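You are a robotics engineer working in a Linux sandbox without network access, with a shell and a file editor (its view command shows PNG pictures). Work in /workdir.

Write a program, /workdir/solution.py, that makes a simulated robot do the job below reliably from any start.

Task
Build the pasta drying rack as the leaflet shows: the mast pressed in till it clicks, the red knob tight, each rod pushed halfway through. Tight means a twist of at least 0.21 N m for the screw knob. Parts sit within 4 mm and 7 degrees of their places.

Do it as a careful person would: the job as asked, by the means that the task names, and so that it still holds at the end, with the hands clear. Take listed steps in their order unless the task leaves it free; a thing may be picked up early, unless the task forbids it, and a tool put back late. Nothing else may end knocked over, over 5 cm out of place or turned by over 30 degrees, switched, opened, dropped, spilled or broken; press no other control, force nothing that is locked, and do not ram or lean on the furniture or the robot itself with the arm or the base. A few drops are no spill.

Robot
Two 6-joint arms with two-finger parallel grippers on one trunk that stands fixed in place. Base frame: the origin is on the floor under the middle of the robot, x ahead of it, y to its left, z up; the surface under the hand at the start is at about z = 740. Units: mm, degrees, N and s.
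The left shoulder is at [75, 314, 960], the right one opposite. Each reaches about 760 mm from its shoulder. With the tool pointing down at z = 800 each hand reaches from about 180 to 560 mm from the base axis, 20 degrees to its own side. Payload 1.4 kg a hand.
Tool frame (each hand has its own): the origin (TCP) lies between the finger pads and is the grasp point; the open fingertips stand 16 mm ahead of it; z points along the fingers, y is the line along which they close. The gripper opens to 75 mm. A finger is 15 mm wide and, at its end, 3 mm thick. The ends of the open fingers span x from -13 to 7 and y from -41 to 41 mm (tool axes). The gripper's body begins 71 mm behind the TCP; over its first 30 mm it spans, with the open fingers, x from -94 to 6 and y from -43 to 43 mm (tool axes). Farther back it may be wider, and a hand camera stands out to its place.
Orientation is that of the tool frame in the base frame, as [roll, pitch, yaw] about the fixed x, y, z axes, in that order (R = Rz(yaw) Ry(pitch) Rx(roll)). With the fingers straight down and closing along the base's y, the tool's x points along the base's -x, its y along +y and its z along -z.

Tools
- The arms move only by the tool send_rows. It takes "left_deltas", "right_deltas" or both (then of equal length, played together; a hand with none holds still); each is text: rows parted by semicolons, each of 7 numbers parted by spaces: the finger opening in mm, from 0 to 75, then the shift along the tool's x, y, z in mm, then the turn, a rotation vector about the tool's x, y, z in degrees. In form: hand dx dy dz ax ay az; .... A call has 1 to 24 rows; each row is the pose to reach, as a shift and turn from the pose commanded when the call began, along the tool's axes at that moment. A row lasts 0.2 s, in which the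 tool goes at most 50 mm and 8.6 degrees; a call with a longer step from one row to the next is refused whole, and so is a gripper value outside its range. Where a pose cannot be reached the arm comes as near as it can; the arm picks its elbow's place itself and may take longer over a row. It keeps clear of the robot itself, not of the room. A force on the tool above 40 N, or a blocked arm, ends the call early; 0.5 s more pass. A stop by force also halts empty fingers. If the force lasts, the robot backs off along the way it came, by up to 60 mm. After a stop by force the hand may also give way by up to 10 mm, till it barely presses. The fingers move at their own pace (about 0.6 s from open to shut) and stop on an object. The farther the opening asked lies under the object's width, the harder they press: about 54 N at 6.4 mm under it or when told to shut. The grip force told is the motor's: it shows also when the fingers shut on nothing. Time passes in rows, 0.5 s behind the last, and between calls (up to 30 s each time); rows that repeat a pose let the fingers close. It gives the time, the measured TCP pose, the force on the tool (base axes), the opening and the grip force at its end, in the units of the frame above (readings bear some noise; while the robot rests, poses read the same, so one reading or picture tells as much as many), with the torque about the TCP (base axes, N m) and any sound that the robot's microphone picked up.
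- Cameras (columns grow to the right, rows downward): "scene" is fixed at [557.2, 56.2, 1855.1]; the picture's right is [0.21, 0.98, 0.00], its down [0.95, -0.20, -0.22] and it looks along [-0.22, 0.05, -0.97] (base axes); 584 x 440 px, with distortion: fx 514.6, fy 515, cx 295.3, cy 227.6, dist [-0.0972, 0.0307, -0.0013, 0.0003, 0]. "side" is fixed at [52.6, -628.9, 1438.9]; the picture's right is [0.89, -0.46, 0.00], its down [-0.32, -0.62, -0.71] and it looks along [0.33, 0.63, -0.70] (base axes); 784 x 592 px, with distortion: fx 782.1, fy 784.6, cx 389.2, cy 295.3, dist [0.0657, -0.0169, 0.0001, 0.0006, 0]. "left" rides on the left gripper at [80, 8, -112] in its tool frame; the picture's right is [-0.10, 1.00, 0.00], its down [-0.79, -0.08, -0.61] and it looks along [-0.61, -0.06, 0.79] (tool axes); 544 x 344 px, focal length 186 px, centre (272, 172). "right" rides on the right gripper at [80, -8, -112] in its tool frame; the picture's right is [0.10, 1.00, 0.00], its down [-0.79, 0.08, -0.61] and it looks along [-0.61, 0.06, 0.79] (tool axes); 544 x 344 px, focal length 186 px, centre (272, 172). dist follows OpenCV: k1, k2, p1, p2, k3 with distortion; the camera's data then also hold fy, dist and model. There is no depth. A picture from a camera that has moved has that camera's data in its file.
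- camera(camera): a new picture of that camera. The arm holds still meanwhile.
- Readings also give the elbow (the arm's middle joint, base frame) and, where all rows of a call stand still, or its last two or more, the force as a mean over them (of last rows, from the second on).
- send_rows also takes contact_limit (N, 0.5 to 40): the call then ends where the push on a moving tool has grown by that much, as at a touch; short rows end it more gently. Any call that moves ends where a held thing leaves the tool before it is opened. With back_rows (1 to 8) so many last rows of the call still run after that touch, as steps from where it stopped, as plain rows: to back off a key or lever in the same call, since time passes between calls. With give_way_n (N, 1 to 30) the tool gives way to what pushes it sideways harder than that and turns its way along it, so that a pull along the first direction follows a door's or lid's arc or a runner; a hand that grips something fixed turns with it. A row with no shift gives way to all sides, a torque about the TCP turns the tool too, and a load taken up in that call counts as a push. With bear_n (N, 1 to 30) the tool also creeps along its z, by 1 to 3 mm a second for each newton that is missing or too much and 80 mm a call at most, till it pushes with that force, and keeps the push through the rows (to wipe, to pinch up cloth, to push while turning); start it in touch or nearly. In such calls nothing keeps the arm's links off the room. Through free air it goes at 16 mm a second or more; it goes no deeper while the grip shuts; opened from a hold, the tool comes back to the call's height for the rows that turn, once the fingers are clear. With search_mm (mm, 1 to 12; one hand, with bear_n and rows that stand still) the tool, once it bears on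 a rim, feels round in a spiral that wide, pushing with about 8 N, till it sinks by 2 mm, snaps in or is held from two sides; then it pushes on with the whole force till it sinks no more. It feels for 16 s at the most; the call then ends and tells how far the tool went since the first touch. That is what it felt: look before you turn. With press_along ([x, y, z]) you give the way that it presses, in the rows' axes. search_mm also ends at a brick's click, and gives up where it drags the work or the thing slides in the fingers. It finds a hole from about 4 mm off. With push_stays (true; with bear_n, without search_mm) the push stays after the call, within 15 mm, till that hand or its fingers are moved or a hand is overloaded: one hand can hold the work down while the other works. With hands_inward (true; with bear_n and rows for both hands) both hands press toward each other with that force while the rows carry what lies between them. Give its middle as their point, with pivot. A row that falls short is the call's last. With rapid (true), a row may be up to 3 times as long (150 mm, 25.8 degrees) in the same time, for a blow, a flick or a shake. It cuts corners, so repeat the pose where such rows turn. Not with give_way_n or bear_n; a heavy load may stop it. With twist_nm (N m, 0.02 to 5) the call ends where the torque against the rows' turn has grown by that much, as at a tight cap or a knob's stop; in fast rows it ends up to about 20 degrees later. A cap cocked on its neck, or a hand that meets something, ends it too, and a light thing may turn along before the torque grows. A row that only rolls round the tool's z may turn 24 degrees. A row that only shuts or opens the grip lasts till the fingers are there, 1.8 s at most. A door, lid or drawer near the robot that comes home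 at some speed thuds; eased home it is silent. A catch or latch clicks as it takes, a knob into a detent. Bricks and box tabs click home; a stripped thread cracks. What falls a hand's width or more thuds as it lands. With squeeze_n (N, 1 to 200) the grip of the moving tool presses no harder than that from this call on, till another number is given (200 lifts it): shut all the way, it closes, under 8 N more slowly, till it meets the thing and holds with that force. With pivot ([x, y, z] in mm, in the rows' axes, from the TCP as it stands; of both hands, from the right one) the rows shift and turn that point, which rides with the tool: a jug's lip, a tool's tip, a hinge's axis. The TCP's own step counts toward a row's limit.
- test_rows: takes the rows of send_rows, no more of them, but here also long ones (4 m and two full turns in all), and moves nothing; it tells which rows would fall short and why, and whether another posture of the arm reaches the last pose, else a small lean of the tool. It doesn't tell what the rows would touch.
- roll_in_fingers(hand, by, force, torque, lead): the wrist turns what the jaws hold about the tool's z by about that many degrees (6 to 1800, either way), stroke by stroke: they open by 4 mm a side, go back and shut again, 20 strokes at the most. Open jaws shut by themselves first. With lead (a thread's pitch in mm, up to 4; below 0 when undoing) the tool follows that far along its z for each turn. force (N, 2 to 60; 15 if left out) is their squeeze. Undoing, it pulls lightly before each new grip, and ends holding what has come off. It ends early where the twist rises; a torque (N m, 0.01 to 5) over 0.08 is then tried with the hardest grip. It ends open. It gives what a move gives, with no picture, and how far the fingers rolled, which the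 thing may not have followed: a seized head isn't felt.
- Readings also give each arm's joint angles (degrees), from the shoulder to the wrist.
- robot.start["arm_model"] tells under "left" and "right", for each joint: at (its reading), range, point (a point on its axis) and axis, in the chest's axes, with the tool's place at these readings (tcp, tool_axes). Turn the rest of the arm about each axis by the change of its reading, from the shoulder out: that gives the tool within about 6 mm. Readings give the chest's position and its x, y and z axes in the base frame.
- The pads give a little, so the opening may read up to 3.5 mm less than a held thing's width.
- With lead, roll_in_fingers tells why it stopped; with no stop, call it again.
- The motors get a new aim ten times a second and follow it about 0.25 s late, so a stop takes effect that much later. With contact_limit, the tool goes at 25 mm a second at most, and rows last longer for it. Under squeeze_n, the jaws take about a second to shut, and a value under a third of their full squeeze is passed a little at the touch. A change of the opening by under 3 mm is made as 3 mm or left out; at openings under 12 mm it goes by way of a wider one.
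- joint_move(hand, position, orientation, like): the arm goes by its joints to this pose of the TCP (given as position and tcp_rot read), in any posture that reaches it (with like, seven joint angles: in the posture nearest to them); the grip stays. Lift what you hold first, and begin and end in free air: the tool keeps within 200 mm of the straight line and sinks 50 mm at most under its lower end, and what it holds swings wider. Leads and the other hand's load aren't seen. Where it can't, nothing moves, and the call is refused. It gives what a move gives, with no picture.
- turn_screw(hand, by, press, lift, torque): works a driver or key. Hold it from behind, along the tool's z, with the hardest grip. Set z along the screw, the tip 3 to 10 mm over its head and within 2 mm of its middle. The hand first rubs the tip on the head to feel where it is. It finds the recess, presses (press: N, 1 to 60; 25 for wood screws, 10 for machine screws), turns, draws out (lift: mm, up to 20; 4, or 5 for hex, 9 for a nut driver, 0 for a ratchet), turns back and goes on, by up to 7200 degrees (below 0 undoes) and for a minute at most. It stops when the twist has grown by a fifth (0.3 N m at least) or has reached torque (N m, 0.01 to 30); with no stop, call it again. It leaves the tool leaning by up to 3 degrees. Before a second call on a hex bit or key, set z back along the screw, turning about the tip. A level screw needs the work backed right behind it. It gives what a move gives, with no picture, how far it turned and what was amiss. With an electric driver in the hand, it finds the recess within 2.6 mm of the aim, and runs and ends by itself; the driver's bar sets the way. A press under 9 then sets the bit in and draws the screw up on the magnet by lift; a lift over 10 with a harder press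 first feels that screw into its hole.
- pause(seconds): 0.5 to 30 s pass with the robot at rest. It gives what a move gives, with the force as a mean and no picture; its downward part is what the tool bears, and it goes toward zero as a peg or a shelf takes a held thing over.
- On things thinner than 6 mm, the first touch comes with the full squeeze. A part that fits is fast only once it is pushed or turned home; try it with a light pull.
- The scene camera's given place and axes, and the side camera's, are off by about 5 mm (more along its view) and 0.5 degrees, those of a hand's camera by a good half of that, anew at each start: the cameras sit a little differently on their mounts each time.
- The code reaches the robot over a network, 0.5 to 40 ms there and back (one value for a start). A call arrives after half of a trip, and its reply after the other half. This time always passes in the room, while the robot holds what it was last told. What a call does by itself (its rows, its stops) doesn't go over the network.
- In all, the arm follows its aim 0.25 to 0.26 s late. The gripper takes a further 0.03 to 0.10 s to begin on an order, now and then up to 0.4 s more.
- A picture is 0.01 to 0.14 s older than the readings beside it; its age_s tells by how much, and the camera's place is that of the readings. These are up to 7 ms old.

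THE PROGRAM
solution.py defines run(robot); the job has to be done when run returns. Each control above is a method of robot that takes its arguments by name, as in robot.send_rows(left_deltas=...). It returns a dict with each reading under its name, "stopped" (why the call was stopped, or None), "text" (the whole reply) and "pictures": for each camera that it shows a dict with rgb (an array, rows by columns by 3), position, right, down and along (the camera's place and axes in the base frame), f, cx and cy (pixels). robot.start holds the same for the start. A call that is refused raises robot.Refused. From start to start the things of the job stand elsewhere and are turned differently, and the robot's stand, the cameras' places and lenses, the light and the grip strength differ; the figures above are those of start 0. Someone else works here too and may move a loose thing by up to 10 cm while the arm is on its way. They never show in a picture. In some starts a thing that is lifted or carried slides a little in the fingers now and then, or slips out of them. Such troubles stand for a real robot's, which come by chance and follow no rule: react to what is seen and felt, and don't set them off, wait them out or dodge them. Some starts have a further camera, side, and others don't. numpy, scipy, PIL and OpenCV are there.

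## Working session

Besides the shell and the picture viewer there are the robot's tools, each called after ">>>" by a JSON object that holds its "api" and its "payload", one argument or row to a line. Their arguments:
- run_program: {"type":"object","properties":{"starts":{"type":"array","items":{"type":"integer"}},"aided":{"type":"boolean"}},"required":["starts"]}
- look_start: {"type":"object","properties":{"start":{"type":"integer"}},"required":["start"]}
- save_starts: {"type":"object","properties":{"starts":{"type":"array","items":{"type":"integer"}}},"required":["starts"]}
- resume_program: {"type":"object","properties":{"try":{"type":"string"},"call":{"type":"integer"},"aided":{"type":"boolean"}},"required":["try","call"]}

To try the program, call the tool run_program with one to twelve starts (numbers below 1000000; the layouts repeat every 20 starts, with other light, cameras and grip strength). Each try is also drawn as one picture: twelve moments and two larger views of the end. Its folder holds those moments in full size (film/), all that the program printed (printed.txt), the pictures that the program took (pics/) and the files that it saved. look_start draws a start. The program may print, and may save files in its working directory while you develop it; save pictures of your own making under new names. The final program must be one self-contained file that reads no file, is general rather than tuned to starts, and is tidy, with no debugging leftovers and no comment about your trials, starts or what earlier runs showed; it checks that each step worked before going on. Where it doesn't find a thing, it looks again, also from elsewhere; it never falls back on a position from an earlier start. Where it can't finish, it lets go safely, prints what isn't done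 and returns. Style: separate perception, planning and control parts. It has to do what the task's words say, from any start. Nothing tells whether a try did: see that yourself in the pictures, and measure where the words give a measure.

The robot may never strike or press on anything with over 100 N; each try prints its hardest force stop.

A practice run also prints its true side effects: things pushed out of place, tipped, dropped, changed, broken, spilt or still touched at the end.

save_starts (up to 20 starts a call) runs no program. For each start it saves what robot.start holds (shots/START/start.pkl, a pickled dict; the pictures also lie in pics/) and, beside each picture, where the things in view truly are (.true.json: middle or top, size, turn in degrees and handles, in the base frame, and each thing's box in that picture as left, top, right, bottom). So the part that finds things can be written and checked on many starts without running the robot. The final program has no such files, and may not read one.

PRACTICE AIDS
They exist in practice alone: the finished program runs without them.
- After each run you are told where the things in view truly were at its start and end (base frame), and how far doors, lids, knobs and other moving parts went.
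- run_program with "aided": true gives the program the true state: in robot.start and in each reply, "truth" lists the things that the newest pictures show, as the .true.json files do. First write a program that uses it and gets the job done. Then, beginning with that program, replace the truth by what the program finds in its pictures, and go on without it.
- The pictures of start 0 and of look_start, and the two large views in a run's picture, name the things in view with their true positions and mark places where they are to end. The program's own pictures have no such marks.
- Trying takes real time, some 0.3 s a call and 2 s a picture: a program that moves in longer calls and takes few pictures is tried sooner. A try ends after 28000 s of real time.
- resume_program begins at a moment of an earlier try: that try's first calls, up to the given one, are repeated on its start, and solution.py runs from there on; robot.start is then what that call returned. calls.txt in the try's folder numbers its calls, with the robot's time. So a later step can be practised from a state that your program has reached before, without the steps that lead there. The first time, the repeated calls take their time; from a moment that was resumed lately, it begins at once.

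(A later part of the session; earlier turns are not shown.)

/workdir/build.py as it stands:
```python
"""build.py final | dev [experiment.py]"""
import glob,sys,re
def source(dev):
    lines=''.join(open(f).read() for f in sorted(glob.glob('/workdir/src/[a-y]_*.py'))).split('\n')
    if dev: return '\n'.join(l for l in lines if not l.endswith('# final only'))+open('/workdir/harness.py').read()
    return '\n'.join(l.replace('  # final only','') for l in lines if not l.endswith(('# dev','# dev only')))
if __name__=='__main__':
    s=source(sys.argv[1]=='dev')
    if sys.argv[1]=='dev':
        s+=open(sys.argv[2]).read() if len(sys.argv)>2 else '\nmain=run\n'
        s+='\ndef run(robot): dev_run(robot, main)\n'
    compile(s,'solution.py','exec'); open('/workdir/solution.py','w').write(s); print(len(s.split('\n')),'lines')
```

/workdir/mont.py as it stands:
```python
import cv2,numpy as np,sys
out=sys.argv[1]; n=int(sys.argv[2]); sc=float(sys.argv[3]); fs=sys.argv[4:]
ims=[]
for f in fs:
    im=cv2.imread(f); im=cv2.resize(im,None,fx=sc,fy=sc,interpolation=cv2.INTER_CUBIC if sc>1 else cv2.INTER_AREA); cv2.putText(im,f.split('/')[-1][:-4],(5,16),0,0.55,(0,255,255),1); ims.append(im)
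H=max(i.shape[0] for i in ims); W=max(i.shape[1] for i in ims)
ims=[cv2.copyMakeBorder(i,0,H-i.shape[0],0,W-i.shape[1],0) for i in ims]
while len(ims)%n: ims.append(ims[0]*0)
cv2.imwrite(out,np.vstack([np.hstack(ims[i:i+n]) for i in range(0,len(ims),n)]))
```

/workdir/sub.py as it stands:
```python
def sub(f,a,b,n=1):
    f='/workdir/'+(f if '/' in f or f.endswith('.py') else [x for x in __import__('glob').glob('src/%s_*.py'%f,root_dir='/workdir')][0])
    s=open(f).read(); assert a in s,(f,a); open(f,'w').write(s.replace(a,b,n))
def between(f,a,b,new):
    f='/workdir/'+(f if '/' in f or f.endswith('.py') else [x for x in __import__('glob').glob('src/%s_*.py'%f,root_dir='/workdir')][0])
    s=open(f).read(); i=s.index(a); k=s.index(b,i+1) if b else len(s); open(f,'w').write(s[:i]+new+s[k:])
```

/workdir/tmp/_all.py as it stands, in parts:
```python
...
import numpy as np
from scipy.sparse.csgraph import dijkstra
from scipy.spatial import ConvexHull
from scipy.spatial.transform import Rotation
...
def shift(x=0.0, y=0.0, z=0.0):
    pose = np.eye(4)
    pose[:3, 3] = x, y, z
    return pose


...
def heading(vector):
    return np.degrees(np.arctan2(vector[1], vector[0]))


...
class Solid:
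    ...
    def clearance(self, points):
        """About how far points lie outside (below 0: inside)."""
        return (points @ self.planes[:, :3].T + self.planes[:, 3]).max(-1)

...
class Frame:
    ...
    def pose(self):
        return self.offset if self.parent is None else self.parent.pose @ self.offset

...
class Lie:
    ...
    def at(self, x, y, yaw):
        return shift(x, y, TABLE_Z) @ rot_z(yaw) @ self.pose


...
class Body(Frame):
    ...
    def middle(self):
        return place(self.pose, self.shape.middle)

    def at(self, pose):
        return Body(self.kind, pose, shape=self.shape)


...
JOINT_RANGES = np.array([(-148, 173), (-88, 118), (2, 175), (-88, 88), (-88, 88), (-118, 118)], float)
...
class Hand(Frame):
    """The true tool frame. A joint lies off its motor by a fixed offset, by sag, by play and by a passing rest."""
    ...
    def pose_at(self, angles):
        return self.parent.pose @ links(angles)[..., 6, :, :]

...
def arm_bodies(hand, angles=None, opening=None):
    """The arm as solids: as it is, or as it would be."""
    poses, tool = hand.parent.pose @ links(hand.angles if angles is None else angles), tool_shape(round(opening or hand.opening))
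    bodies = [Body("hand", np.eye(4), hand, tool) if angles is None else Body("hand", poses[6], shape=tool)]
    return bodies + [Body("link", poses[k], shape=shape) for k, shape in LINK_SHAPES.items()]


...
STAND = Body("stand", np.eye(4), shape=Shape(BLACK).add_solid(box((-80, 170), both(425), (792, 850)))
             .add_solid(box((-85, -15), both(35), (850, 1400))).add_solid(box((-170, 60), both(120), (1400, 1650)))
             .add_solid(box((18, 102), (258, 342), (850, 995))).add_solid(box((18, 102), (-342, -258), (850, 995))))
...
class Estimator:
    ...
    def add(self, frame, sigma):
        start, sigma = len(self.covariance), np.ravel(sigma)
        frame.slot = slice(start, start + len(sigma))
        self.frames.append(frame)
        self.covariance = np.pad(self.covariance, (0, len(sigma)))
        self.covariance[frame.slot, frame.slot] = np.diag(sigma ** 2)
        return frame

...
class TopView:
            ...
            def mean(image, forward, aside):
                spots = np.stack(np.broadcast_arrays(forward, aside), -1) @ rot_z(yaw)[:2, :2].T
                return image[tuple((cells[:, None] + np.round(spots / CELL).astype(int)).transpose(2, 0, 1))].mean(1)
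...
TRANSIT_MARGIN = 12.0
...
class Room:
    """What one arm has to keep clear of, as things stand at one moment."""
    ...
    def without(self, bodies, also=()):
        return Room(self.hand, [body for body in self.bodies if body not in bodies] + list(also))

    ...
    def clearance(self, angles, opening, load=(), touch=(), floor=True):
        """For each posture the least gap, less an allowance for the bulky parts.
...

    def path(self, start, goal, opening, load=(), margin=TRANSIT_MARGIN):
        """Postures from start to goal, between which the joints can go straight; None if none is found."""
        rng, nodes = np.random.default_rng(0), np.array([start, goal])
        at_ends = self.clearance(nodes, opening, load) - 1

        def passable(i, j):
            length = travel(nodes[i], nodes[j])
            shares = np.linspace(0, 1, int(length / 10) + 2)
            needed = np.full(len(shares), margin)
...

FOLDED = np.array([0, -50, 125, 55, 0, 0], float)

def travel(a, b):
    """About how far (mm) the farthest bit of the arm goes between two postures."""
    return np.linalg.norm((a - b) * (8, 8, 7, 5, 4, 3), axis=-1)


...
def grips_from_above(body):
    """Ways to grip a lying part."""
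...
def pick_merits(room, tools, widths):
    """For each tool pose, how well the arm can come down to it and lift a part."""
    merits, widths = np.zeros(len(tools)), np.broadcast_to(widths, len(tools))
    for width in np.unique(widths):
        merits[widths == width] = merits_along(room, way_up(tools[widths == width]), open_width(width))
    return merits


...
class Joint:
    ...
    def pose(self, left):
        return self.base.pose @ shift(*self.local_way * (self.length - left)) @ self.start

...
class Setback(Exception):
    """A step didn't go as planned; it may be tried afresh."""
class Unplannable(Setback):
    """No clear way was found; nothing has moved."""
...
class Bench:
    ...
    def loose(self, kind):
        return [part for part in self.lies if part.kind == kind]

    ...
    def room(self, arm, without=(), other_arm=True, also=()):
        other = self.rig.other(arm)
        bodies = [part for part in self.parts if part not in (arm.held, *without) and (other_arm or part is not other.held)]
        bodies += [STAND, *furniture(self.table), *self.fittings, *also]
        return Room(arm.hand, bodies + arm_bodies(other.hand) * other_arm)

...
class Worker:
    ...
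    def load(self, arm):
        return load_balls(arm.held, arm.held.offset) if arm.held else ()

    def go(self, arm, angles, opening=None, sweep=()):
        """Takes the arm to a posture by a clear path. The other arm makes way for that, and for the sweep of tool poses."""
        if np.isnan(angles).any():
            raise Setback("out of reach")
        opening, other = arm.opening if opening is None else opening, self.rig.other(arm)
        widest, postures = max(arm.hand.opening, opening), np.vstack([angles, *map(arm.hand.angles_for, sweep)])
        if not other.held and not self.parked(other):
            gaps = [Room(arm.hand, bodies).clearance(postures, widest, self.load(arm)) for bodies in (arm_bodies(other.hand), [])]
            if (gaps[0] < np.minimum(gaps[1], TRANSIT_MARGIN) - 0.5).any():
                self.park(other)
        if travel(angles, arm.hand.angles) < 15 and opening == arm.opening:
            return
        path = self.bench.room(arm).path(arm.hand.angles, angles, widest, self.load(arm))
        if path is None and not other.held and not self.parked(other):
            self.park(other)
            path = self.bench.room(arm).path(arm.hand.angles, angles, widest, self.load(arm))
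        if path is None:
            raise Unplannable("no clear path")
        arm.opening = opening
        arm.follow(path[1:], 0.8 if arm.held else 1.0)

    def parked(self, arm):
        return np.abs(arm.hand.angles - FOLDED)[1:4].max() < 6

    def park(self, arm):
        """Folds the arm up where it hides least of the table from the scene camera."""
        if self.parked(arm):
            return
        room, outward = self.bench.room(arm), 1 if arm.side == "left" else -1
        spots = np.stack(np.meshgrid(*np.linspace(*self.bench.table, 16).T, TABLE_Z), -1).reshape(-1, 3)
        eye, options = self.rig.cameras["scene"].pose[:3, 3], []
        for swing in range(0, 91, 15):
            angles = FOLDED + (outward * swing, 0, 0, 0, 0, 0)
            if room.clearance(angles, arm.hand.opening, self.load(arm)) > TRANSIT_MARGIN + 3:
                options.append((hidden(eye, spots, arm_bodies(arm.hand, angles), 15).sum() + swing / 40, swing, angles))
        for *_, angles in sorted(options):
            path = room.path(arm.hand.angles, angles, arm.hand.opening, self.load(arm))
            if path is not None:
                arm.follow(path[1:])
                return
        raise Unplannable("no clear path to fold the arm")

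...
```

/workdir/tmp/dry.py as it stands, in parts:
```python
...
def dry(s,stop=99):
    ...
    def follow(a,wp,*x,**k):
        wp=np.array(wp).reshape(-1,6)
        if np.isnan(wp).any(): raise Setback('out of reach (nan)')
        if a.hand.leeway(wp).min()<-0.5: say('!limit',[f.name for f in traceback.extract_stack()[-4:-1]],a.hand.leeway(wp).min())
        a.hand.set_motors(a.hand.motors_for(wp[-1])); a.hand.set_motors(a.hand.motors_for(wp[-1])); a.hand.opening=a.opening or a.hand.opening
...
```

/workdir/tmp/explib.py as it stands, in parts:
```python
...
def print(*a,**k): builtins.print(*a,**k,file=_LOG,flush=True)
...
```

```bash
cd /workdir && cat dev.py && cat > tmp/p1.py <<'E'
# collects path queries of dry runs
import sys; sys.path.insert(0,'/workdir/tmp')
from dry import *
Q=[]
inner=Room.path
def path(room,start,goal,opening,load=(),**k):
    t=time.process_time(); p=inner(room,start,goal,opening,load,**k)
    r=copy.copy(room); r.hand=copy.deepcopy(room.hand); r.bodies=[]
    r.solids=[(b if b is STAND else type('B',(),{'kind':b.kind})(),*x) for b,*x in room.solids]
    Q.append(dict(s=S,hand=(room.hand.side,),solids=[(b.kind,*x) for b,*x in room.solids],start=start,goal=goal,opening=opening,load=load,ok=p is not None,n=0 if p is None else len(p),len=0 if p is None else travel(p[1:],p[:-1]).sum(),t=time.process_time()-t))
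    return p
Room.path=path
for S in map(int,sys.argv[2:]): dry(S)
pickle.dump(Q,open(sys.argv[1],'wb'))
E
(./py tmp/p1.py tmp/Qa.pkl 2 3 4 7 8 > /dev/null 2>&1 & ./py tmp/p1.py tmp/Qb.pkl 11 13 17 19 0 > tmp/x.txt 2>&1; wait); tail -3 tmp/x.txt | cut -c1-200
cat > tmp/p2.py <<'E'
from dev import *
import time
class B:
    def __init__(s,k): s.kind=k
def room_of(q):
    r=Room(Hand(q['hand'][0]),[]); r.solids=[(STAND if k=='stand' else B(k),*x) for k,*x in q['solids']]; return r
Q=pickle.load(open('/workdir/tmp/Qa.pkl','rb'))+pickle.load(open('/workdir/tmp/Qb.pkl','rb'))
if __name__=='__main__':
    print(len(Q),'time',sum(q['t'] for q in Q), 'ok time',sum(q['t'] for q in Q if q['ok']))
    for k,q in enumerate(Q):
        if not q['ok']:
            r=room_of(q); ends=np.array([q['start'],q['goal']])
            worst=[]
            for e in ends:
                c=[]
                for s in r.solids:
                    r1=copy.copy(r); r1.solids=[s]; c.append((r1.clearance(e,q['opening'],q['load'])[0],s[0].kind))
                r1.solids=[]; c.append((r1.clearance(e,q['opening'],q['load'])[0]-0.01,'self'))
                worst.append(['%s %.0f'%(k,v) for v,k in sorted(c)[:3]])
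            print(k,q['s'],q['hand'],q['opening'],len(q['load']),ends.round(0).astype(int).tolist(),worst,'%.1f'%q['t'])
E
./py tmp/p2.py
```

```text
import glob,pickle,json,sys,os
import numpy as np
np.set_printoptions(precision=2,suppress=True,linewidth=220)
import build
_src=build.source(True); open('/workdir/tmp/_all.py','w').write(_src); G={'__name__':'sol'}; exec(compile(_src,'/workdir/tmp/_all.py','exec'),G)
globals().update({k:v for k,v in G.items() if not k.startswith('__')}); Dev=G['_Dev']
NAMES={'marble foot':'foot','rack mast':'mast','short cross block':'short block','medium cross block':'medium block','long cross block':'long block','square spacer':'spacer','round collar':'collar','screw knob':'knob','drying rod':'rod','rod rest':'rest'}
def truth_bodies(things):
    out=[]
    for t in things:
        k=NAMES.get(t['name'])
        if k not in SHAPES: continue
        P=shift(*t['centre'])@rot_z(t['yaw'])
        if t['tilt']>45: P=P@rot_x(-90)
        out.append(Body(k,P@shift(*-SHAPES[k].middle)))
    return out
def overlay(pic,bodies,scale=3,colour=(0,255,255),img=None,others=()):
    im=img if img is not None else cv2.resize((255*(pic.rgb/255)**0.75).astype(np.uint8)[:,:,::-1],None,fx=scale,fy=scale,interpolation=cv2.INTER_CUBIC)
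    e=Edges(pic,bodies,others)
    for u,o in zip(e.pixels,e.outline):
        cv2.circle(im,tuple(np.round(((u+0.5)*scale-0.5)*16).astype(int)),int(6+3*scale),colour if o else (255,0,255),-1,cv2.LINE_AA,4)
    return im
def grid(ims,n,out='/workdir/tmp/a.png'):
    H=max(i.shape[0] for i in ims); W=max(i.shape[1] for i in ims)
    ims=[cv2.copyMakeBorder(i,0,H-i.shape[0],0,W-i.shape[1],0) for i in ims]
    while len(ims)%n: ims.append(ims[0]*0)
    cv2.imwrite(out,np.vstack([np.hstack(ims[i:i+n]) for i in range(0,len(ims),n)]))
def read_pose(o,h):
    T=shift(*o[h+'_position']); T[:3,:3]=Rotation.from_euler('xyz',o[h+'_tcp_rot'],degrees=True).as_matrix(); return T
def walk(run):
    st,log=pickle.load(open(f'/workdir/runs/{run}/log.pkl','rb')); cur=dict(st); out=[]
    for n,k,o in log:
        cur=dict(cur); cur.update(o); out.append((n,k,cur))
    return st,out
class Replay:
    """Gives back the logged replies from call n+1 on."""
    Refused=Exception
    def __init__(s,run): s.start,s.log=pickle.load(open(f'/workdir/runs/{run}/log.pkl','rb')); s.first=int(open(f'/workdir/runs/{run}/first.txt').read())
    def __getattr__(s,name):
        def call(**k):
            Dev.n+=1; n,kk,o=s.log[Dev.n-s.first]; assert n==name,(n,name); return o
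        return call
def redo(run,n,replay=None):
    f=glob.glob(f'/workdir/runs/{run}/st/%04d_*'%n)[0]; w,name,a,k=load_state(f,replay or Replay(run)); cwd=os.getcwd(); os.chdir('/workdir/tmp')
    try: return w,getattr(w,name)(*a,**k)
    finally: os.chdir(cwd)
def plot(panels,out='/workdir/tmp/a.png',W=1100,H=220):
    ims=[]
    for title,series in panels:
        im=np.full((H,W,3),255,np.uint8); series=[np.asarray(s,float) for s in series]; lo=min(np.nanmin(s) for s in series); hi=max(np.nanmax(s) for s in series)+1e-9
        for s,c in zip(series,[(200,0,0),(0,0,220),(0,150,0),(0,150,200),(150,0,150)]):
            pts=np.column_stack([np.linspace(10,W-10,len(s)),H-10-(s-lo)/(hi-lo)*(H-30)]).astype(np.int32); cv2.polylines(im,[pts],False,c,1,cv2.LINE_AA)
            for p in pts: cv2.circle(im,tuple(p),2,c,-1)
        cv2.putText(im,'%s  [%.2f, %.2f]'%(title,lo,hi),(10,14),0,.5,(0,0,0)); im[-1]=0; ims.append(im)
    cv2.imwrite(out,np.vstack(ims))
def shot(s):
    st=pickle.load(open(f'/workdir/shots/{s}/start.pkl','rb'))
    class R:
        start=st; Refused=Exception
    j=Job(R()); d=json.load(open(glob.glob(f'/workdir/shots/{s}/**/*scene*true.json',recursive=True)[0]))
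    return st,j,truth_bodies(d['things'] if isinstance(d,dict) else d)
    Not done: push rod 2 through the medium block; push rod 1 through the long block; push rod 2 through the long block
0 cpu 18 take mast l -11 -> l -7  | goal [350.00 20.00] -89 from [339.00 57.00] -92 [] -9 right | take short  l -11 | SET [390.00 194.00] | take short  r -6 -> r -3  | take spacer l -12 -> l -9 stop15
    The rack is built.
317 time 61.964666396000005 ok time 14.416486899999988
3 2 ('left',) 50.0 0 [[-58, 20, 130, -41, -39, -12], [90, -50, 125, 55, 0, 0]] [['mast 10', 'hand 11', 'hand 15'], ['stand 16', 'self 30', 'collar 30']] 1.0
4 2 ('left',) 50.0 0 [[-58, 20, 130, -41, -39, -12], [75, -50, 125, 55, 0, 0]] [['mast 10', 'hand 11', 'hand 15'], ['stand 22', 'self 30', 'collar 30']] 0.9
5 2 ('left',) 50.0 0 [[-58, 20, 130, -41, -39, -12], [60, -50, 125, 55, 0, 0]] [['mast 10', 'hand 11', 'hand 15'], ['self 30', 'collar 30', 'foot 30']] 0.5
6 2 ('left',) 50.0 0 [[-58, 20, 130, -41, -39, -12], [30, -50, 125, 55, 0, 0]] [['mast 10', 'hand 11', 'hand 15'], ['self 30', 'collar 30', 'foot 30']] 0.4
7 2 ('left',) 50.0 0 [[-58, 20, 130, -41, -39, -12], [45, -50, 125, 55, 0, 0]] [['mast 10', 'hand 11', 'hand 15'], ['self 30', 'collar 30', 'foot 30']] 0.5
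8 2 ('left',) 50.0 0 [[-58, 20, 130, -41, -39, -12], [15, -50, 125, 55, 0, 0]] [['mast 10', 'hand 11', 'hand 15'], ['self 30', 'collar 30', 'foot 30']] 0.3
9 2 ('left',) 50.0 0 [[-58, 20, 130, -41, -39, -12], [0, -50, 125, 55, 0, 0]] [['mast 10', 'hand 11', 'hand 15'], ['self 30', 'collar 30', 'foot 30']] 0.3
10 2 ('left',) 50.0 0 [[-58, 20, 130, -41, -39, -12], [90, -50, 125, 55, 0, 0]] [['mast 10', 'hand 11', 'hand 15'], ['stand 16', 'self 30', 'collar 30']] 0.6
11 2 ('left',) 50.0 0 [[-58, 20, 130, -41, -39, -12], [75, -50, 125, 55, 0, 0]] [['mast 10', 'hand 11', 'hand 15'], ['stand 22', 'self 30', 'collar 30']] 0.6
12 2 ('left',) 50.0 0 [[-58, 20, 130, -41, -39, -12], [60, -50, 125, 55, 0, 0]] [['mast 10', 'hand 11', 'hand 15'], ['self 30', 'collar 30', 'foot 30']] 0.5
13 2 ('left',) 50.0 0 [[-58, 20, 130, -41, -39, -12], [30, -50, 125, 55, 0, 0]] [['mast 10', 'hand 11', 'hand 15'], ['self 30', 'collar 30', 'foot 30']] 0.5
14 2 ('left',) 50.0 0 [[-58, 20, 130, -41, -39, -12], [45, -50, 125, 55, 0, 0]] [['mast 10', 'hand 11', 'hand 15'], ['self 30', 'collar 30', 'foot 30']] 0.5
15 2 ('left',) 50.0 0 [[-58, 20, 130, -41, -39, -12], [15, -50, 125, 55, 0, 0]] [['mast 10', 'hand 11', 'hand 15'], ['self 30', 'collar 30', 'foot 30']] 0.3
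16 2 ('left',) 50.0 0 [[-58, 20, 130, -41, -39, -12], [0, -50, 125, 55, 0, 0]] [['mast 10', 'hand 11', 'hand 15'], ['self 30', 'collar 30', 'foot 30']] 0.2
17 2 ('left',) 50.0 0 [[-58, 20, 130, -41, -39, -12], [90, -50, 125, 55, 0, 0]] [['mast 10', 'hand 11', 'hand 15'], ['stand 16', 'self 30', 'collar 30']] 0.7
18 2 ('left',) 50.0 0 [[-58, 20, 130, -41, -39, -12], [75, -50, 125, 55, 0, 0]] [['mast 10', 'hand 11', 'hand 15'], ['stand 22', 'self 30', 'collar 30']] 0.5
19 2 ('left',) 50.0 0 [[-58, 20, 130, -41, -39, -12], [60, -50, 125, 55, 0, 0]] [['mast 10', 'hand 11', 'hand 15'], ['self 30', 'collar 30', 'foot 30']] 0.5
20 2 ('left',) 50.0 0 [[-58, 20, 130, -41, -39, -12], [30, -50, 125, 55, 0, 0]] [['mast 10', 'hand 11', 'hand 15'], ['self 30', 'collar 30', 'foot 30']] 0.7
21 2 ('left',) 50.0 0 [[-58, 20, 130, -41, -39, -12], [45, -50, 125, 55, 0, 0]] [['mast 10', 'hand 11', 'hand 15'], ['self 30', 'collar 30', 'foot 30']] 0.8
22 2 ('left',) 50.0 0 [[-58, 20, 130, -41, -39, -12], [15, -50, 125, 55, 0, 0]] [['mast 10', 'hand 11', 'hand 15'], ['self 30', 'collar 30', 'foot 30']] 0.5
23 2 ('left',) 50.0 0 [[-58, 20, 130, -41, -39, -12], [0, -50, 125, 55, 0, 0]] [['mast 10', 'hand 11', 'hand 15'], ['self 30', 'collar 30', 'foot 30']] 0.5
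52 3 ('left',) 10.0 22 [[-65, 64, 50, 48, -36, -60], [-94, -39, 157, 23, -46, -99]] [['stand 14', 'hand 18', 'self 30'], ['stand 9', 'short block 24', 'mast 28']] 1.0
53 3 ('left',) 10.0 22 [[-65, 64, 50, 48, -36, -60], [-94, -39, 157, 23, -46, -99]] [['stand 14', 'self 30', 'collar 30'], ['stand 9', 'short block 24', 'mast 28']] 1.0
76 4 ('left',) 50.0 0 [[-54, 24, 126, -30, -58, -26], [-15, 27, 129, -24, 60, 38]] [['mast 9', 'hand 15', 'mast 15'], ['mast 14', 'short block 23', 'self 30']] 0.3
78 4 ('left',) 50.0 0 [[-54, 24, 126, -30, -58, -26], [-15, 27, 129, -24, 60, 38]] [['mast 9', 'mast 15', 'self 30'], ['mast 14', 'short block 23', 'self 30']] 0.3
79 4 ('left',) 50.0 0 [[-54, 24, 126, -30, -58, -26], [-15, 27, 129, -24, 60, 38]] [['mast 9', 'mast 15', 'self 30'], ['mast 14', 'short block 23', 'self 30']] 0.3
80 4 ('left',) 50.0 0 [[-54, 24, 126, -30, -58, -26], [60, -50, 125, 55, 0, 0]] [['mast 9', 'mast 15', 'self 30'], ['self 30', 'collar 30', 'foot 30']] 0.3
81 4 ('left',) 50.0 0 [[-54, 24, 126, -30, -58, -26], [75, -50, 125, 55, 0, 0]] [['mast 9', 'mast 15', 'self 30'], ['stand 22', 'self 30', 'collar 30']] 0.2
82 4 ('left',) 50.0 0 [[-54, 24, 126, -30, -58, -26], [45, -50, 125, 55, 0, 0]] [['mast 9', 'mast 15', 'self 30'], ['self 30', 'collar 30', 'foot 30']] 0.3
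83 4 ('left',) 50.0 0 [[-54, 24, 126, -30, -58, -26], [90, -50, 125, 55, 0, 0]] [['mast 9', 'mast 15', 'self 30'], ['stand 16', 'self 30', 'collar 30']] 0.3
84 4 ('left',) 50.0 0 [[-54, 24, 126, -30, -58, -26], [30, -50, 125, 55, 0, 0]] [['mast 9', 'mast 15', 'self 30'], ['self 30', 'collar 30', 'foot 30']] 0.3
85 4 ('left',) 50.0 0 [[-54, 24, 126, -30, -58, -26], [15, -50, 125, 55, 0, 0]] [['mast 9', 'mast 15', 'self 30'], ['self 30', 'collar 30', 'foot 30']] 0.2
86 4 ('left',) 50.0 0 [[-54, 24, 126, -30, -58, -26], [0, -50, 125, 55, 0, 0]] [['mast 9', 'mast 15', 'self 30'], ['self 30', 'collar 30', 'foot 30']] 0.3
90 7 ('left',) 50.0 0 [[-63, 23, 108, 7, -55, -42], [-27, 25, 128, -26, 55, 31]] [['mast 10', 'hand 10', 'hand 14'], ['mast 14', 'self 30', 'collar 30']] 0.3
92 7 ('left',) 50.0 0 [[-63, 23, 108, 7, -55, -42], [-27, 25, 128, -26, 55, 31]] [['mast 10', 'mast 15', 'mast 25'], ['mast 14', 'self 30', 'collar 30']] 0.2
93 7 ('left',) 50.0 0 [[-63, 23, 108, 7, -55, -42], [-27, 25, 128, -26, 55, 31]] [['mast 10', 'mast 15', 'mast 25'], ['mast 14', 'self 30', 'collar 30']] 0.2
94 7 ('left',) 50.0 0 [[-63, 23, 108, 7, -55, -42], [90, -50, 125, 55, 0, 0]] [['mast 10', 'mast 15', 'mast 25'], ['stand 16', 'self 30', 'collar 30']] 0.3
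95 7 ('left',) 50.0 0 [[-63, 23, 108, 7, -55, -42], [75, -50, 125, 55, 0, 0]] [['mast 10', 'mast 15', 'mast 25'], ['stand 22', 'self 30', 'collar 30']] 0.3
96 7 ('left',) 50.0 0 [[-63, 23, 108, 7, -55, -42], [60, -50, 125, 55, 0, 0]] [['mast 10', 'mast 15', 'mast 25'], ['self 30', 'collar 30', 'foot 30']] 0.3
97 7 ('left',) 50.0 0 [[-63, 23, 108, 7, -55, -42], [45, -50, 125, 55, 0, 0]] [['mast 10', 'mast 15', 'mast 25'], ['self 30', 'collar 30', 'foot 30']] 0.2
98 7 ('left',) 50.0 0 [[-63, 23, 108, 7, -55, -42], [30, -50, 125, 55, 0, 0]] [['mast 10', 'mast 15', 'mast 25'], ['self 30', 'collar 30', 'foot 30']] 0.2
99 7 ('left',) 50.0 0 [[-63, 23, 108, 7, -55, -42], [15, -50, 125, 55, 0, 0]] [['mast 10', 'mast 15', 'mast 25'], ['self 30', 'collar 30', 'foot 30']] 0.2
100 7 ('left',) 50.0 0 [[-63, 23, 108, 7, -55, -42], [0, -50, 125, 55, 0, 0]] [['mast 10', 'mast 15', 'mast 25'], ['self 30', 'collar 30', 'foot 30']] 0.2
150 8 ('left',) 23.0 0 [[-56, -60, 161, 15, -53, -66], [-70, 51, 78, 46, -25, 101]] [['self 30', 'collar 30', 'foot 30'], ['rod 3', 'stand 12', 'self 30']] 0.9
151 8 ('left',) 23.0 0 [[-56, -60, 161, 15, -53, -66], [-70, 51, 78, 46, -25, 101]] [['self 30', 'collar 30', 'foot 30'], ['rod 3', 'stand 12', 'self 30']] 0.8
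184 11 ('right',) 10.0 22 [[-12, 15, 142, -17, -22, -24], [86, 20, 95, 69, 47, 76]] [['self 30', 'collar 30', 'foot 30'], ['stand 14', 'short block 24', 'mast 28']] 1.6
185 11 ('right',) 10.0 22 [[-12, 15, 142, -17, -22, -24], [86, 20, 95, 69, 47, 76]] [['self 30', 'collar 30', 'foot 30'], ['stand 14', 'short block 24', 'mast 28']] 1.7
191 13 ('left',) 50.0 0 [[-70, 27, 113, -18, -61, -29], [-33, 31, 118, -20, 56, 33]] [['stand 10', 'mast 10', 'hand 16'], ['mast 14', 'self 30', 'collar 30']] 0.4
193 13 ('left',) 50.0 0 [[-70, 27, 113, -18, -61, -29], [-33, 31, 118, -20, 56, 33]] [['stand 10', 'mast 10', 'mast 16'], ['mast 14', 'self 30', 'collar 30']] 0.3
194 13 ('left',) 50.0 0 [[-70, 27, 113, -18, -61, -29], [-33, 31, 118, -20, 56, 33]] [['stand 10', 'mast 10', 'mast 16'], ['mast 14', 'self 30', 'collar 30']] 0.3
195 13 ('left',) 50.0 0 [[-70, 27, 113, -18, -61, -29], [90, -50, 125, 55, 0, 0]] [['stand 10', 'mast 10', 'mast 16'], ['stand 16', 'self 30', 'collar 30']] 0.7
196 13 ('left',) 50.0 0 [[-70, 27, 113, -18, -61, -29], [75, -50, 125, 55, 0, 0]] [['stand 10', 'mast 10', 'mast 16'], ['stand 22', 'self 30', 'collar 30']] 0.6
197 13 ('left',) 50.0 0 [[-70, 27, 113, -18, -61, -29], [60, -50, 125, 55, 0, 0]] [['stand 10', 'mast 10', 'mast 16'], ['self 30', 'collar 30', 'foot 30']] 0.5
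198 13 ('left',) 50.0 0 [[-70, 27, 113, -18, -61, -29], [45, -50, 125, 55, 0, 0]] [['stand 10', 'mast 10', 'mast 16'], ['self 30', 'collar 30', 'foot 30']] 0.5
199 13 ('left',) 50.0 0 [[-70, 27, 113, -18, -61, -29], [30, -50, 125, 55, 0, 0]] [['stand 10', 'mast 10', 'mast 16'], ['self 30', 'collar 30', 'foot 30']] 0.4
200 13 ('left',) 50.0 0 [[-70, 27, 113, -18, -61, -29], [0, -50, 125, 55, 0, 0]] [['stand 10', 'mast 10', 'mast 16'], ['self 30', 'collar 30', 'foot 30']] 0.4
201 13 ('left',) 50.0 0 [[-70, 27, 113, -18, -61, -29], [15, -50, 125, 55, 0, 0]] [['stand 10', 'mast 10', 'mast 16'], ['self 30', 'collar 30', 'foot 30']] 0.4
205 17 ('left',) 50.0 0 [[-15, 33, 90, 77, 53, 113], [0, -50, 125, 55, 0, 0]] [['mast 10', 'mast 15', 'hand 27'], ['self 30', 'collar 30', 'foot 30']] 0.9
206 17 ('left',) 50.0 0 [[-15, 33, 90, 77, 53, 113], [15, -50, 125, 55, 0, 0]] [['mast 10', 'mast 15', 'hand 27'], ['self 30', 'collar 30', 'foot 30']] 0.9
207 17 ('left',) 50.0 0 [[-15, 33, 90, 77, 53, 113], [30, -50, 125, 55, 0, 0]] [['mast 10', 'mast 15', 'hand 27'], ['self 30', 'collar 30', 'foot 30']] 0.9
208 17 ('left',) 50.0 0 [[-15, 33, 90, 77, 53, 113], [45, -50, 125, 55, 0, 0]] [['mast 10', 'mast 15', 'hand 27'], ['self 30', 'collar 30', 'foot 30']] 1.0
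209 17 ('left',) 50.0 0 [[-15, 33, 90, 77, 53, 113], [60, -50, 125, 55, 0, 0]] [['mast 10', 'mast 15', 'hand 27'], ['self 30', 'collar 30', 'foot 30']] 0.9
210 17 ('left',) 50.0 0 [[-15, 33, 90, 77, 53, 113], [75, -50, 125, 55, 0, 0]] [['mast 10', 'mast 15', 'hand 27'], ['stand 22', 'self 30', 'collar 30']] 0.8
211 17 ('left',) 50.0 0 [[-15, 33, 90, 77, 53, 113], [90, -50, 125, 55, 0, 0]] [['mast 10', 'mast 15', 'hand 27'], ['stand 16', 'self 30', 'collar 30']] 0.8
212 17 ('left',) 50.0 0 [[-15, 33, 90, 77, 53, 113], [0, -50, 125, 55, 0, 0]] [['mast 10', 'mast 15', 'hand 27'], ['self 30', 'collar 30', 'foot 30']] 0.9
213 17 ('left',) 50.0 0 [[-15, 33, 90, 77, 53, 113], [15, -50, 125, 55, 0, 0]] [['mast 10', 'mast 15', 'hand 27'], ['self 30', 'collar 30', 'foot 30']] 0.9
214 17 ('left',) 50.0 0 [[-15, 33, 90, 77, 53, 113], [30, -50, 125, 55, 0, 0]] [['mast 10', 'mast 15', 'hand 27'], ['self 30', 'collar 30', 'foot 30']] 0.9
215 17 ('left',) 50.0 0 [[-15, 33, 90, 77, 53, 113], [45, -50, 125, 55, 0, 0]] [['mast 10', 'mast 15', 'hand 27'], ['self 30', 'collar 30', 'foot 30']] 0.9
216 17 ('left',) 50.0 0 [[-15, 33, 90, 77, 53, 113], [60, -50, 125, 55, 0, 0]] [['mast 10', 'mast 15', 'hand 27'], ['self 30', 'collar 30', 'foot 30']] 0.8
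217 17 ('left',) 50.0 0 [[-15, 33, 90, 77, 53, 113], [75, -50, 125, 55, 0, 0]] [['mast 10', 'mast 15', 'hand 27'], ['stand 22', 'self 30', 'collar 30']] 0.8
218 17 ('left',) 50.0 0 [[-15, 33, 90, 77, 53, 113], [90, -50, 125, 55, 0, 0]] [['mast 10', 'mast 15', 'hand 27'], ['stand 16', 'self 30', 'collar 30']] 0.8
219 17 ('left',) 50.0 0 [[-15, 33, 90, 77, 53, 113], [0, -50, 125, 55, 0, 0]] [['mast 10', 'mast 15', 'hand 27'], ['self 30', 'collar 30', 'foot 30']] 0.9
220 17 ('left',) 50.0 0 [[-15, 33, 90, 77, 53, 113], [15, -50, 125, 55, 0, 0]] [['mast 10', 'mast 15', 'hand 27'], ['self 30', 'collar 30', 'foot 30']] 0.9
221 17 ('left',) 50.0 0 [[-15, 33, 90, 77, 53, 113], [30, -50, 125, 55, 0, 0]] [['mast 10', 'mast 15', 'hand 27'], ['self 30', 'collar 30', 'foot 30']] 0.9
222 17 ('left',) 50.0 0 [[-15, 33, 90, 77, 53, 113], [45, -50, 125, 55, 0, 0]] [['mast 10', 'mast 15', 'hand 27'], ['self 30', 'collar 30', 'foot 30']] 0.9
223 17 ('left',) 50.0 0 [[-15, 33, 90, 77, 53, 113], [60, -50, 125, 55, 0, 0]] [['mast 10', 'mast 15', 'hand 27'], ['self 30', 'collar 30', 'foot 30']] 0.8
224 17 ('left',) 50.0 0 [[-15, 33, 90, 77, 53, 113], [75, -50, 125, 55, 0, 0]] [['mast 10', 'mast 15', 'hand 27'], ['stand 22', 'self 30', 'collar 30']] 0.5
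225 17 ('left',) 50.0 0 [[-15, 33, 90, 77, 53, 113], [90, -50, 125, 55, 0, 0]] [['mast 10', 'mast 15', 'hand 27'], ['stand 16', 'self 30', 'collar 30']] 0.4
265 19 ('right',) 10.0 22 [[18, 10, 139, 2, -6, -11], [79, 43, 70, 12, 40, -50]] [['stand 22', 'self 30', 'collar 30'], ['hand -37', 'hand -22', 'hand -20']] 1.1
266 19 ('right',) 10.0 22 [[18, 10, 139, 2, -6, -11], [79, 43, 70, 12, 40, -50]] [['stand 22', 'self 30', 'collar 30'], ['hand -37', 'hand -22', 'hand -20']] 1.0
```

```bash
cd /workdir && cat sub.py && cat > tmp/ed1.py <<'E'
from sub import *
between('f','    def path(self, start, goal, opening, load=(), margin=TRANSIT_MARGIN):','FOLDED = np.array','''    def path(self, start, goal, opening, load=()):
        """Postures from start to goal, between which the joints can go straight; None if none is found.

        Near its ends the path may be as tight as they are. A narrower one is taken only if there is no wide one.
        """
        ends = np.array([start, goal])
        gaps, leeway = self.clearance(ends, opening, load), min(self.hand.leeway(ends).min(), 3) - 0.1
        poses = self.hand.pose_at(ends)
        hints = np.vstack([*map(self.hand.angles_for, (shift(0, 0, 70) @ poses, poses @ shift(0, 0, -70), shift(0, 0, 150) @ poses)),
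                           ends - (0, 15, 5, 0, 0, 0), ends - (0, 35, -10, 0, 0, 0), [np.r_[end[0], FOLDED[1:]] for end in ends]])

        def free(postures, margin, least, rise):
            needed = np.minimum(margin, (least + rise * travel(postures[:, None], ends)).min(1))
            return (self.clearance(postures, opening, load) >= needed) & (self.hand.leeway(postures) > leeway)

        for demands in ((TRANSIT_MARGIN, gaps - 1, 0.1), (8, np.minimum(gaps - 1, 0.6 * gaps), 0.03)) if gaps[1] > -3 else ():
            tree = Tree(ends, lambda postures: free(postures, *demands))
            route = tree.join(hints[self.hand.leeway(hints) > 3])
            if route is not None:
                return tree.shortened(route)
        return None


class Tree:
    """Free postures that grow out from the two ends of a path till they can be joined."""

    def __init__(self, ends, free):
        self.nodes, self.parents, self.roots, self.free = ends, [0, 1], np.array([0, 1]), free

    def passable(self, a, b):
        postures = np.linspace(a, b, int(travel(a, b) / 10) + 2)
        return all(self.free(part).all() for part in (postures[len(postures) // 16::max(len(postures) // 8, 1)], postures))

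    def grow(self, root, targets, reach):
        """Goes from the nearest nodes toward the targets, as far as the way is free."""
        mine = np.flatnonzero(self.roots == root)
        nearest = mine[travel(targets[:, None], self.nodes[mine]).argmin(1)]
        starts = self.nodes[nearest]
        shares = np.minimum(np.arange(10, reach + 1, 10)[:, None] / (travel(starts, targets) + 1e-6), 1)
        lines = starts + shares[..., None] * (targets - starts)
        steps = np.minimum.accumulate(self.free(lines.reshape(-1, 6)).reshape(shares.shape)).sum(0)
        grown = np.flatnonzero(steps)
        self.nodes = np.vstack([self.nodes, lines[steps[grown] - 1, grown]])
        self.parents, self.roots = self.parents + list(nearest[grown]), np.r_[self.roots, [root] * len(grown)]

    def branch(self, node):
        return [self.nodes[node]] + (self.branch(self.parents[node]) if node > 1 else [])

    def join(self, hints):
        rng, blocked = np.random.default_rng(0), np.zeros((2, 2))
        for number in range(25):
            blocked = np.pad(blocked, (0, len(self.nodes) - len(blocked)))
            lengths = travel(self.nodes[:, None], self.nodes) + np.where(self.roots[:, None] < self.roots, blocked, np.inf)
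            for _ in range(min(8, np.isfinite(lengths).sum())):
                a, b = np.unravel_index(lengths.argmin(), lengths.shape)
                if self.passable(self.nodes[a], self.nodes[b]):
                    return np.array(self.branch(a)[::-1] + self.branch(b))
                for costs in (lengths, blocked):
                    costs[a] += 40
                    costs[:, b] += 40
                    costs[a, b] = np.inf
            for root in (0, 1):
                around = rng.choice(self.nodes[self.roots == root], 12) + rng.normal(size=(12, 6)) * (12, 12, 14, 20, 25, 33)
                targets = np.vstack([around, rng.uniform(*JOINT_RANGES.T, (4, 6)), rng.choice(self.nodes[self.roots != root], 4)])
                self.grow(root, *((targets, 120) if number or not len(hints) else (hints, 400)))
        return None

    def shortened(self, route):
        """The route with its corners cut."""
        for _ in range(4 * (len(route) > 2)):
            points, route = np.vstack([np.linspace(a, b, 3, endpoint=False) for a, b in itertools.pairwise(route)] + [route[-1]]), [0]
            while route[-1] < len(points) - 1:
                here, sure = route[-1], route[-1] // 3 * 3 + 3
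                route.append(next((k for k in range(len(points) - 1, sure, -1) if self.passable(points[here], points[k])), sure))
            route = points[route[::-1]]
        return route


''')
sub('a','from scipy.sparse.csgraph import dijkstra\n','')
E
python3 tmp/ed1.py; cat > tmp/p3.py <<'E'
import sys; sys.path.insert(0,'/workdir/tmp')
from p2 import *
seen=set(); rows=[]
for k,q in enumerate(Q):
    key=(q['s'],tuple(q['start'].round()),q['ok'] and k)
    if key in seen: continue
    seen.add(key)
    r=room_of(q); t=time.process_time(); p=r.path(q['start'],q['goal'],q['opening'],q['load']); t=time.process_time()-t
    L=0 if p is None else travel(p[1:],p[:-1]).sum()
    if not q['ok'] or p is None: print(k,q['s'],q['ok'],p is not None and len(p),'%.0f direct %.0f'%(L,travel(q['start'],q['goal'])),'t %.1f'%t)
    else: rows.append((q['len'],L,q['t'],t,q['n'],len(p)))
rows=np.array(rows); print(rows.mean(0),rows.max(0),np.percentile(rows[:,1]/rows[:,0],(5,50,95,100)))
E
./py tmp/p3.py
```

```text
def sub(f,a,b,n=1):
    f='/workdir/'+(f if '/' in f or f.endswith('.py') else [x for x in __import__('glob').glob('src/%s_*.py'%f,root_dir='/workdir')][0])
    s=open(f).read(); assert a in s,(f,a); open(f,'w').write(s.replace(a,b,n))
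def between(f,a,b,new):
    f='/workdir/'+(f if '/' in f or f.endswith('.py') else [x for x in __import__('glob').glob('src/%s_*.py'%f,root_dir='/workdir')][0])
    s=open(f).read(); i=s.index(a); k=s.index(b,i+1) if b else len(s); open(f,'w').write(s[:i]+new+s[k:])
3 2 False 3 1472 direct 1406 t 3.3
52 3 False 5 1302 direct 1149 t 1.9
76 4 False 5 1230 direct 597 t 4.2
90 7 False 5 1133 direct 610 t 2.5
150 8 False 4 1393 direct 1199 t 1.0
184 11 False 4 1129 direct 1038 t 0.5
191 13 False 4 1096 direct 592 t 2.0
205 17 False 2 827 direct 827 t 1.9
265 19 False False 0 direct 773 t 0.0
[867.44 822.15 0.06 0.16 2.79 2.74] [1924.40 1660.71 0.98 1.43 5.00 5.00] [0.81 1.00 1.06 1.49]
```

```bash
cd /workdir && cat > tmp/ed2.py <<'E'
from sub import *
between('j','    def go(self, arm, angles','        room, outward = self.bench.room(arm)','''    def go(self, arm, angles, opening=None, sweep=()):
        """Takes the arm to a posture by a clear path. The other arm makes way for that, and for the sweep of tool poses."""
        if np.isnan(angles).any():
            raise Setback("out of reach")
        opening, other = arm.opening if opening is None else opening, self.rig.other(arm)
        widest, postures = max(arm.hand.opening, opening), np.vstack([angles, *map(arm.hand.angles_for, sweep)])
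        postures, load = postures[~np.isnan(postures).any(1)], self.load(arm)
        gaps = [Room(arm.hand, bodies).clearance(postures, widest, load) for bodies in (arm_bodies(other.hand), [])]
        coming = [body for posture in postures for body in arm_bodies(arm.hand, posture, widest)]
        coming += [arm.held.at(arm.hand.pose_at(posture) @ arm.held.offset) for posture in postures if arm.held]
        if (gaps[0] < np.minimum(gaps[1], TRANSIT_MARGIN) - 0.5).any():
            self.park(other, coming)
        if travel(angles, arm.hand.angles) < 15 and opening == arm.opening:
            return
        path = self.bench.room(arm).path(arm.hand.angles, angles, widest, load)
        if path is None:
            self.park(other, coming)
            path = self.bench.room(arm).path(arm.hand.angles, angles, widest, load)
        if path is None:
            arm.hand.barred.append(angles)
            raise Unplannable("no clear path")
        arm.opening = opening
        arm.follow(path[1:], 0.8 if arm.held else 1.0)

    def park(self, arm, coming=()):
        """Folds the arm up, clear of what is coming, where it hides least of the table from the scene camera."""
        if np.abs(arm.hand.angles - FOLDED)[1:4].max() < 6 and not coming:
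            return
''')
sub('j','''            if room.clearance(angles, arm.hand.opening, self.load(arm)) > TRANSIT_MARGIN + 3:
                options''','''            if room.without([], coming).clearance(angles, arm.hand.opening, self.load(arm)) > TRANSIT_MARGIN + 3:
                options''')
sub('j','for *_, angles in sorted(options):','for *_, angles in sorted(options)[:3]:')
E
python3 tmp/ed2.py; cat > tmp/p4.py <<'E'
import sys; sys.path.insert(0,'/workdir/tmp')
from dry import *
for s,stop,kind in ((1,3,'short block'),(14,9,'knob')):
    j=dry(s,stop); b=j.bench; part=b.loose(kind)[0]
    print(b.table, [(p.kind,p.middle[:2].round().tolist(),round(heading(p.pose[:3,0]))) for p in b.lies if p.kind!='rod'])
    rooms=b.rooms(); g=grips_from_above(part)
    for r in rooms: print(r.hand.side, pick_merits(r,part.pose@g.poses,g.widths).max(), pick_merits(r.without(j.rack),part.pose@g.poses,g.widths).max(),pick_merits(r.without([b.leaflet]),part.pose@g.poses,g.widths).max())
E
./py tmp/p4.py | cut -c1-600; python3 mont.py tmp/a.png 2 1.0 shots/1/pics/*scene.png shots/14/pics/*scene.png
```

```text
1 cpu 3 take mast l -17 -> l -13  | goal [350.00 20.00] 91 from [286.00 -90.00] 95 [] -8 left | 
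    The rack is built.
[[183.00 -709.00]
 [837.00 506.00]] [('foot', [350.0, 20.0], 91), ('short block', [210.0, 246.0], 88), ('spacer', [347.0, 409.0], 72), ('medium block', [551.0, 155.0], 178), ('spacer', [273.0, 197.0], -105), ('long block', [406.0, 280.0], 160), ('collar', [515.0, 365.0], -130), ('knob', [490.0, -34.0], -119)]
left -100.0 -100.0 -100.0
right -100.0 -100.0 -100.0
14 cpu 9 take mast l -14 -> l -11  | goal [370.00 40.00] 5 from [364.00 63.00] 10 [] -9 left | take short  l -18 -> l -12 stop15 | take spacer l -12 -> l -9 stop15 | take medium l -6 -> l -2  | take spacer l -12 | SET [470.00 344.00] | take spacer l -10 -> l -7  | take long b l -8 -> l -4  | take collar l -12 -> l -10  | 
    The rack is built.
[[150.00 -535.00]
 [852.00 675.05]] [('foot', [370.0, 40.0], 5), ('knob', [194.0, -6.0], -100)]
left -100.0 -7.680896634245799 -100.0
right -100.0 -7.683049665062023 -100.0
```

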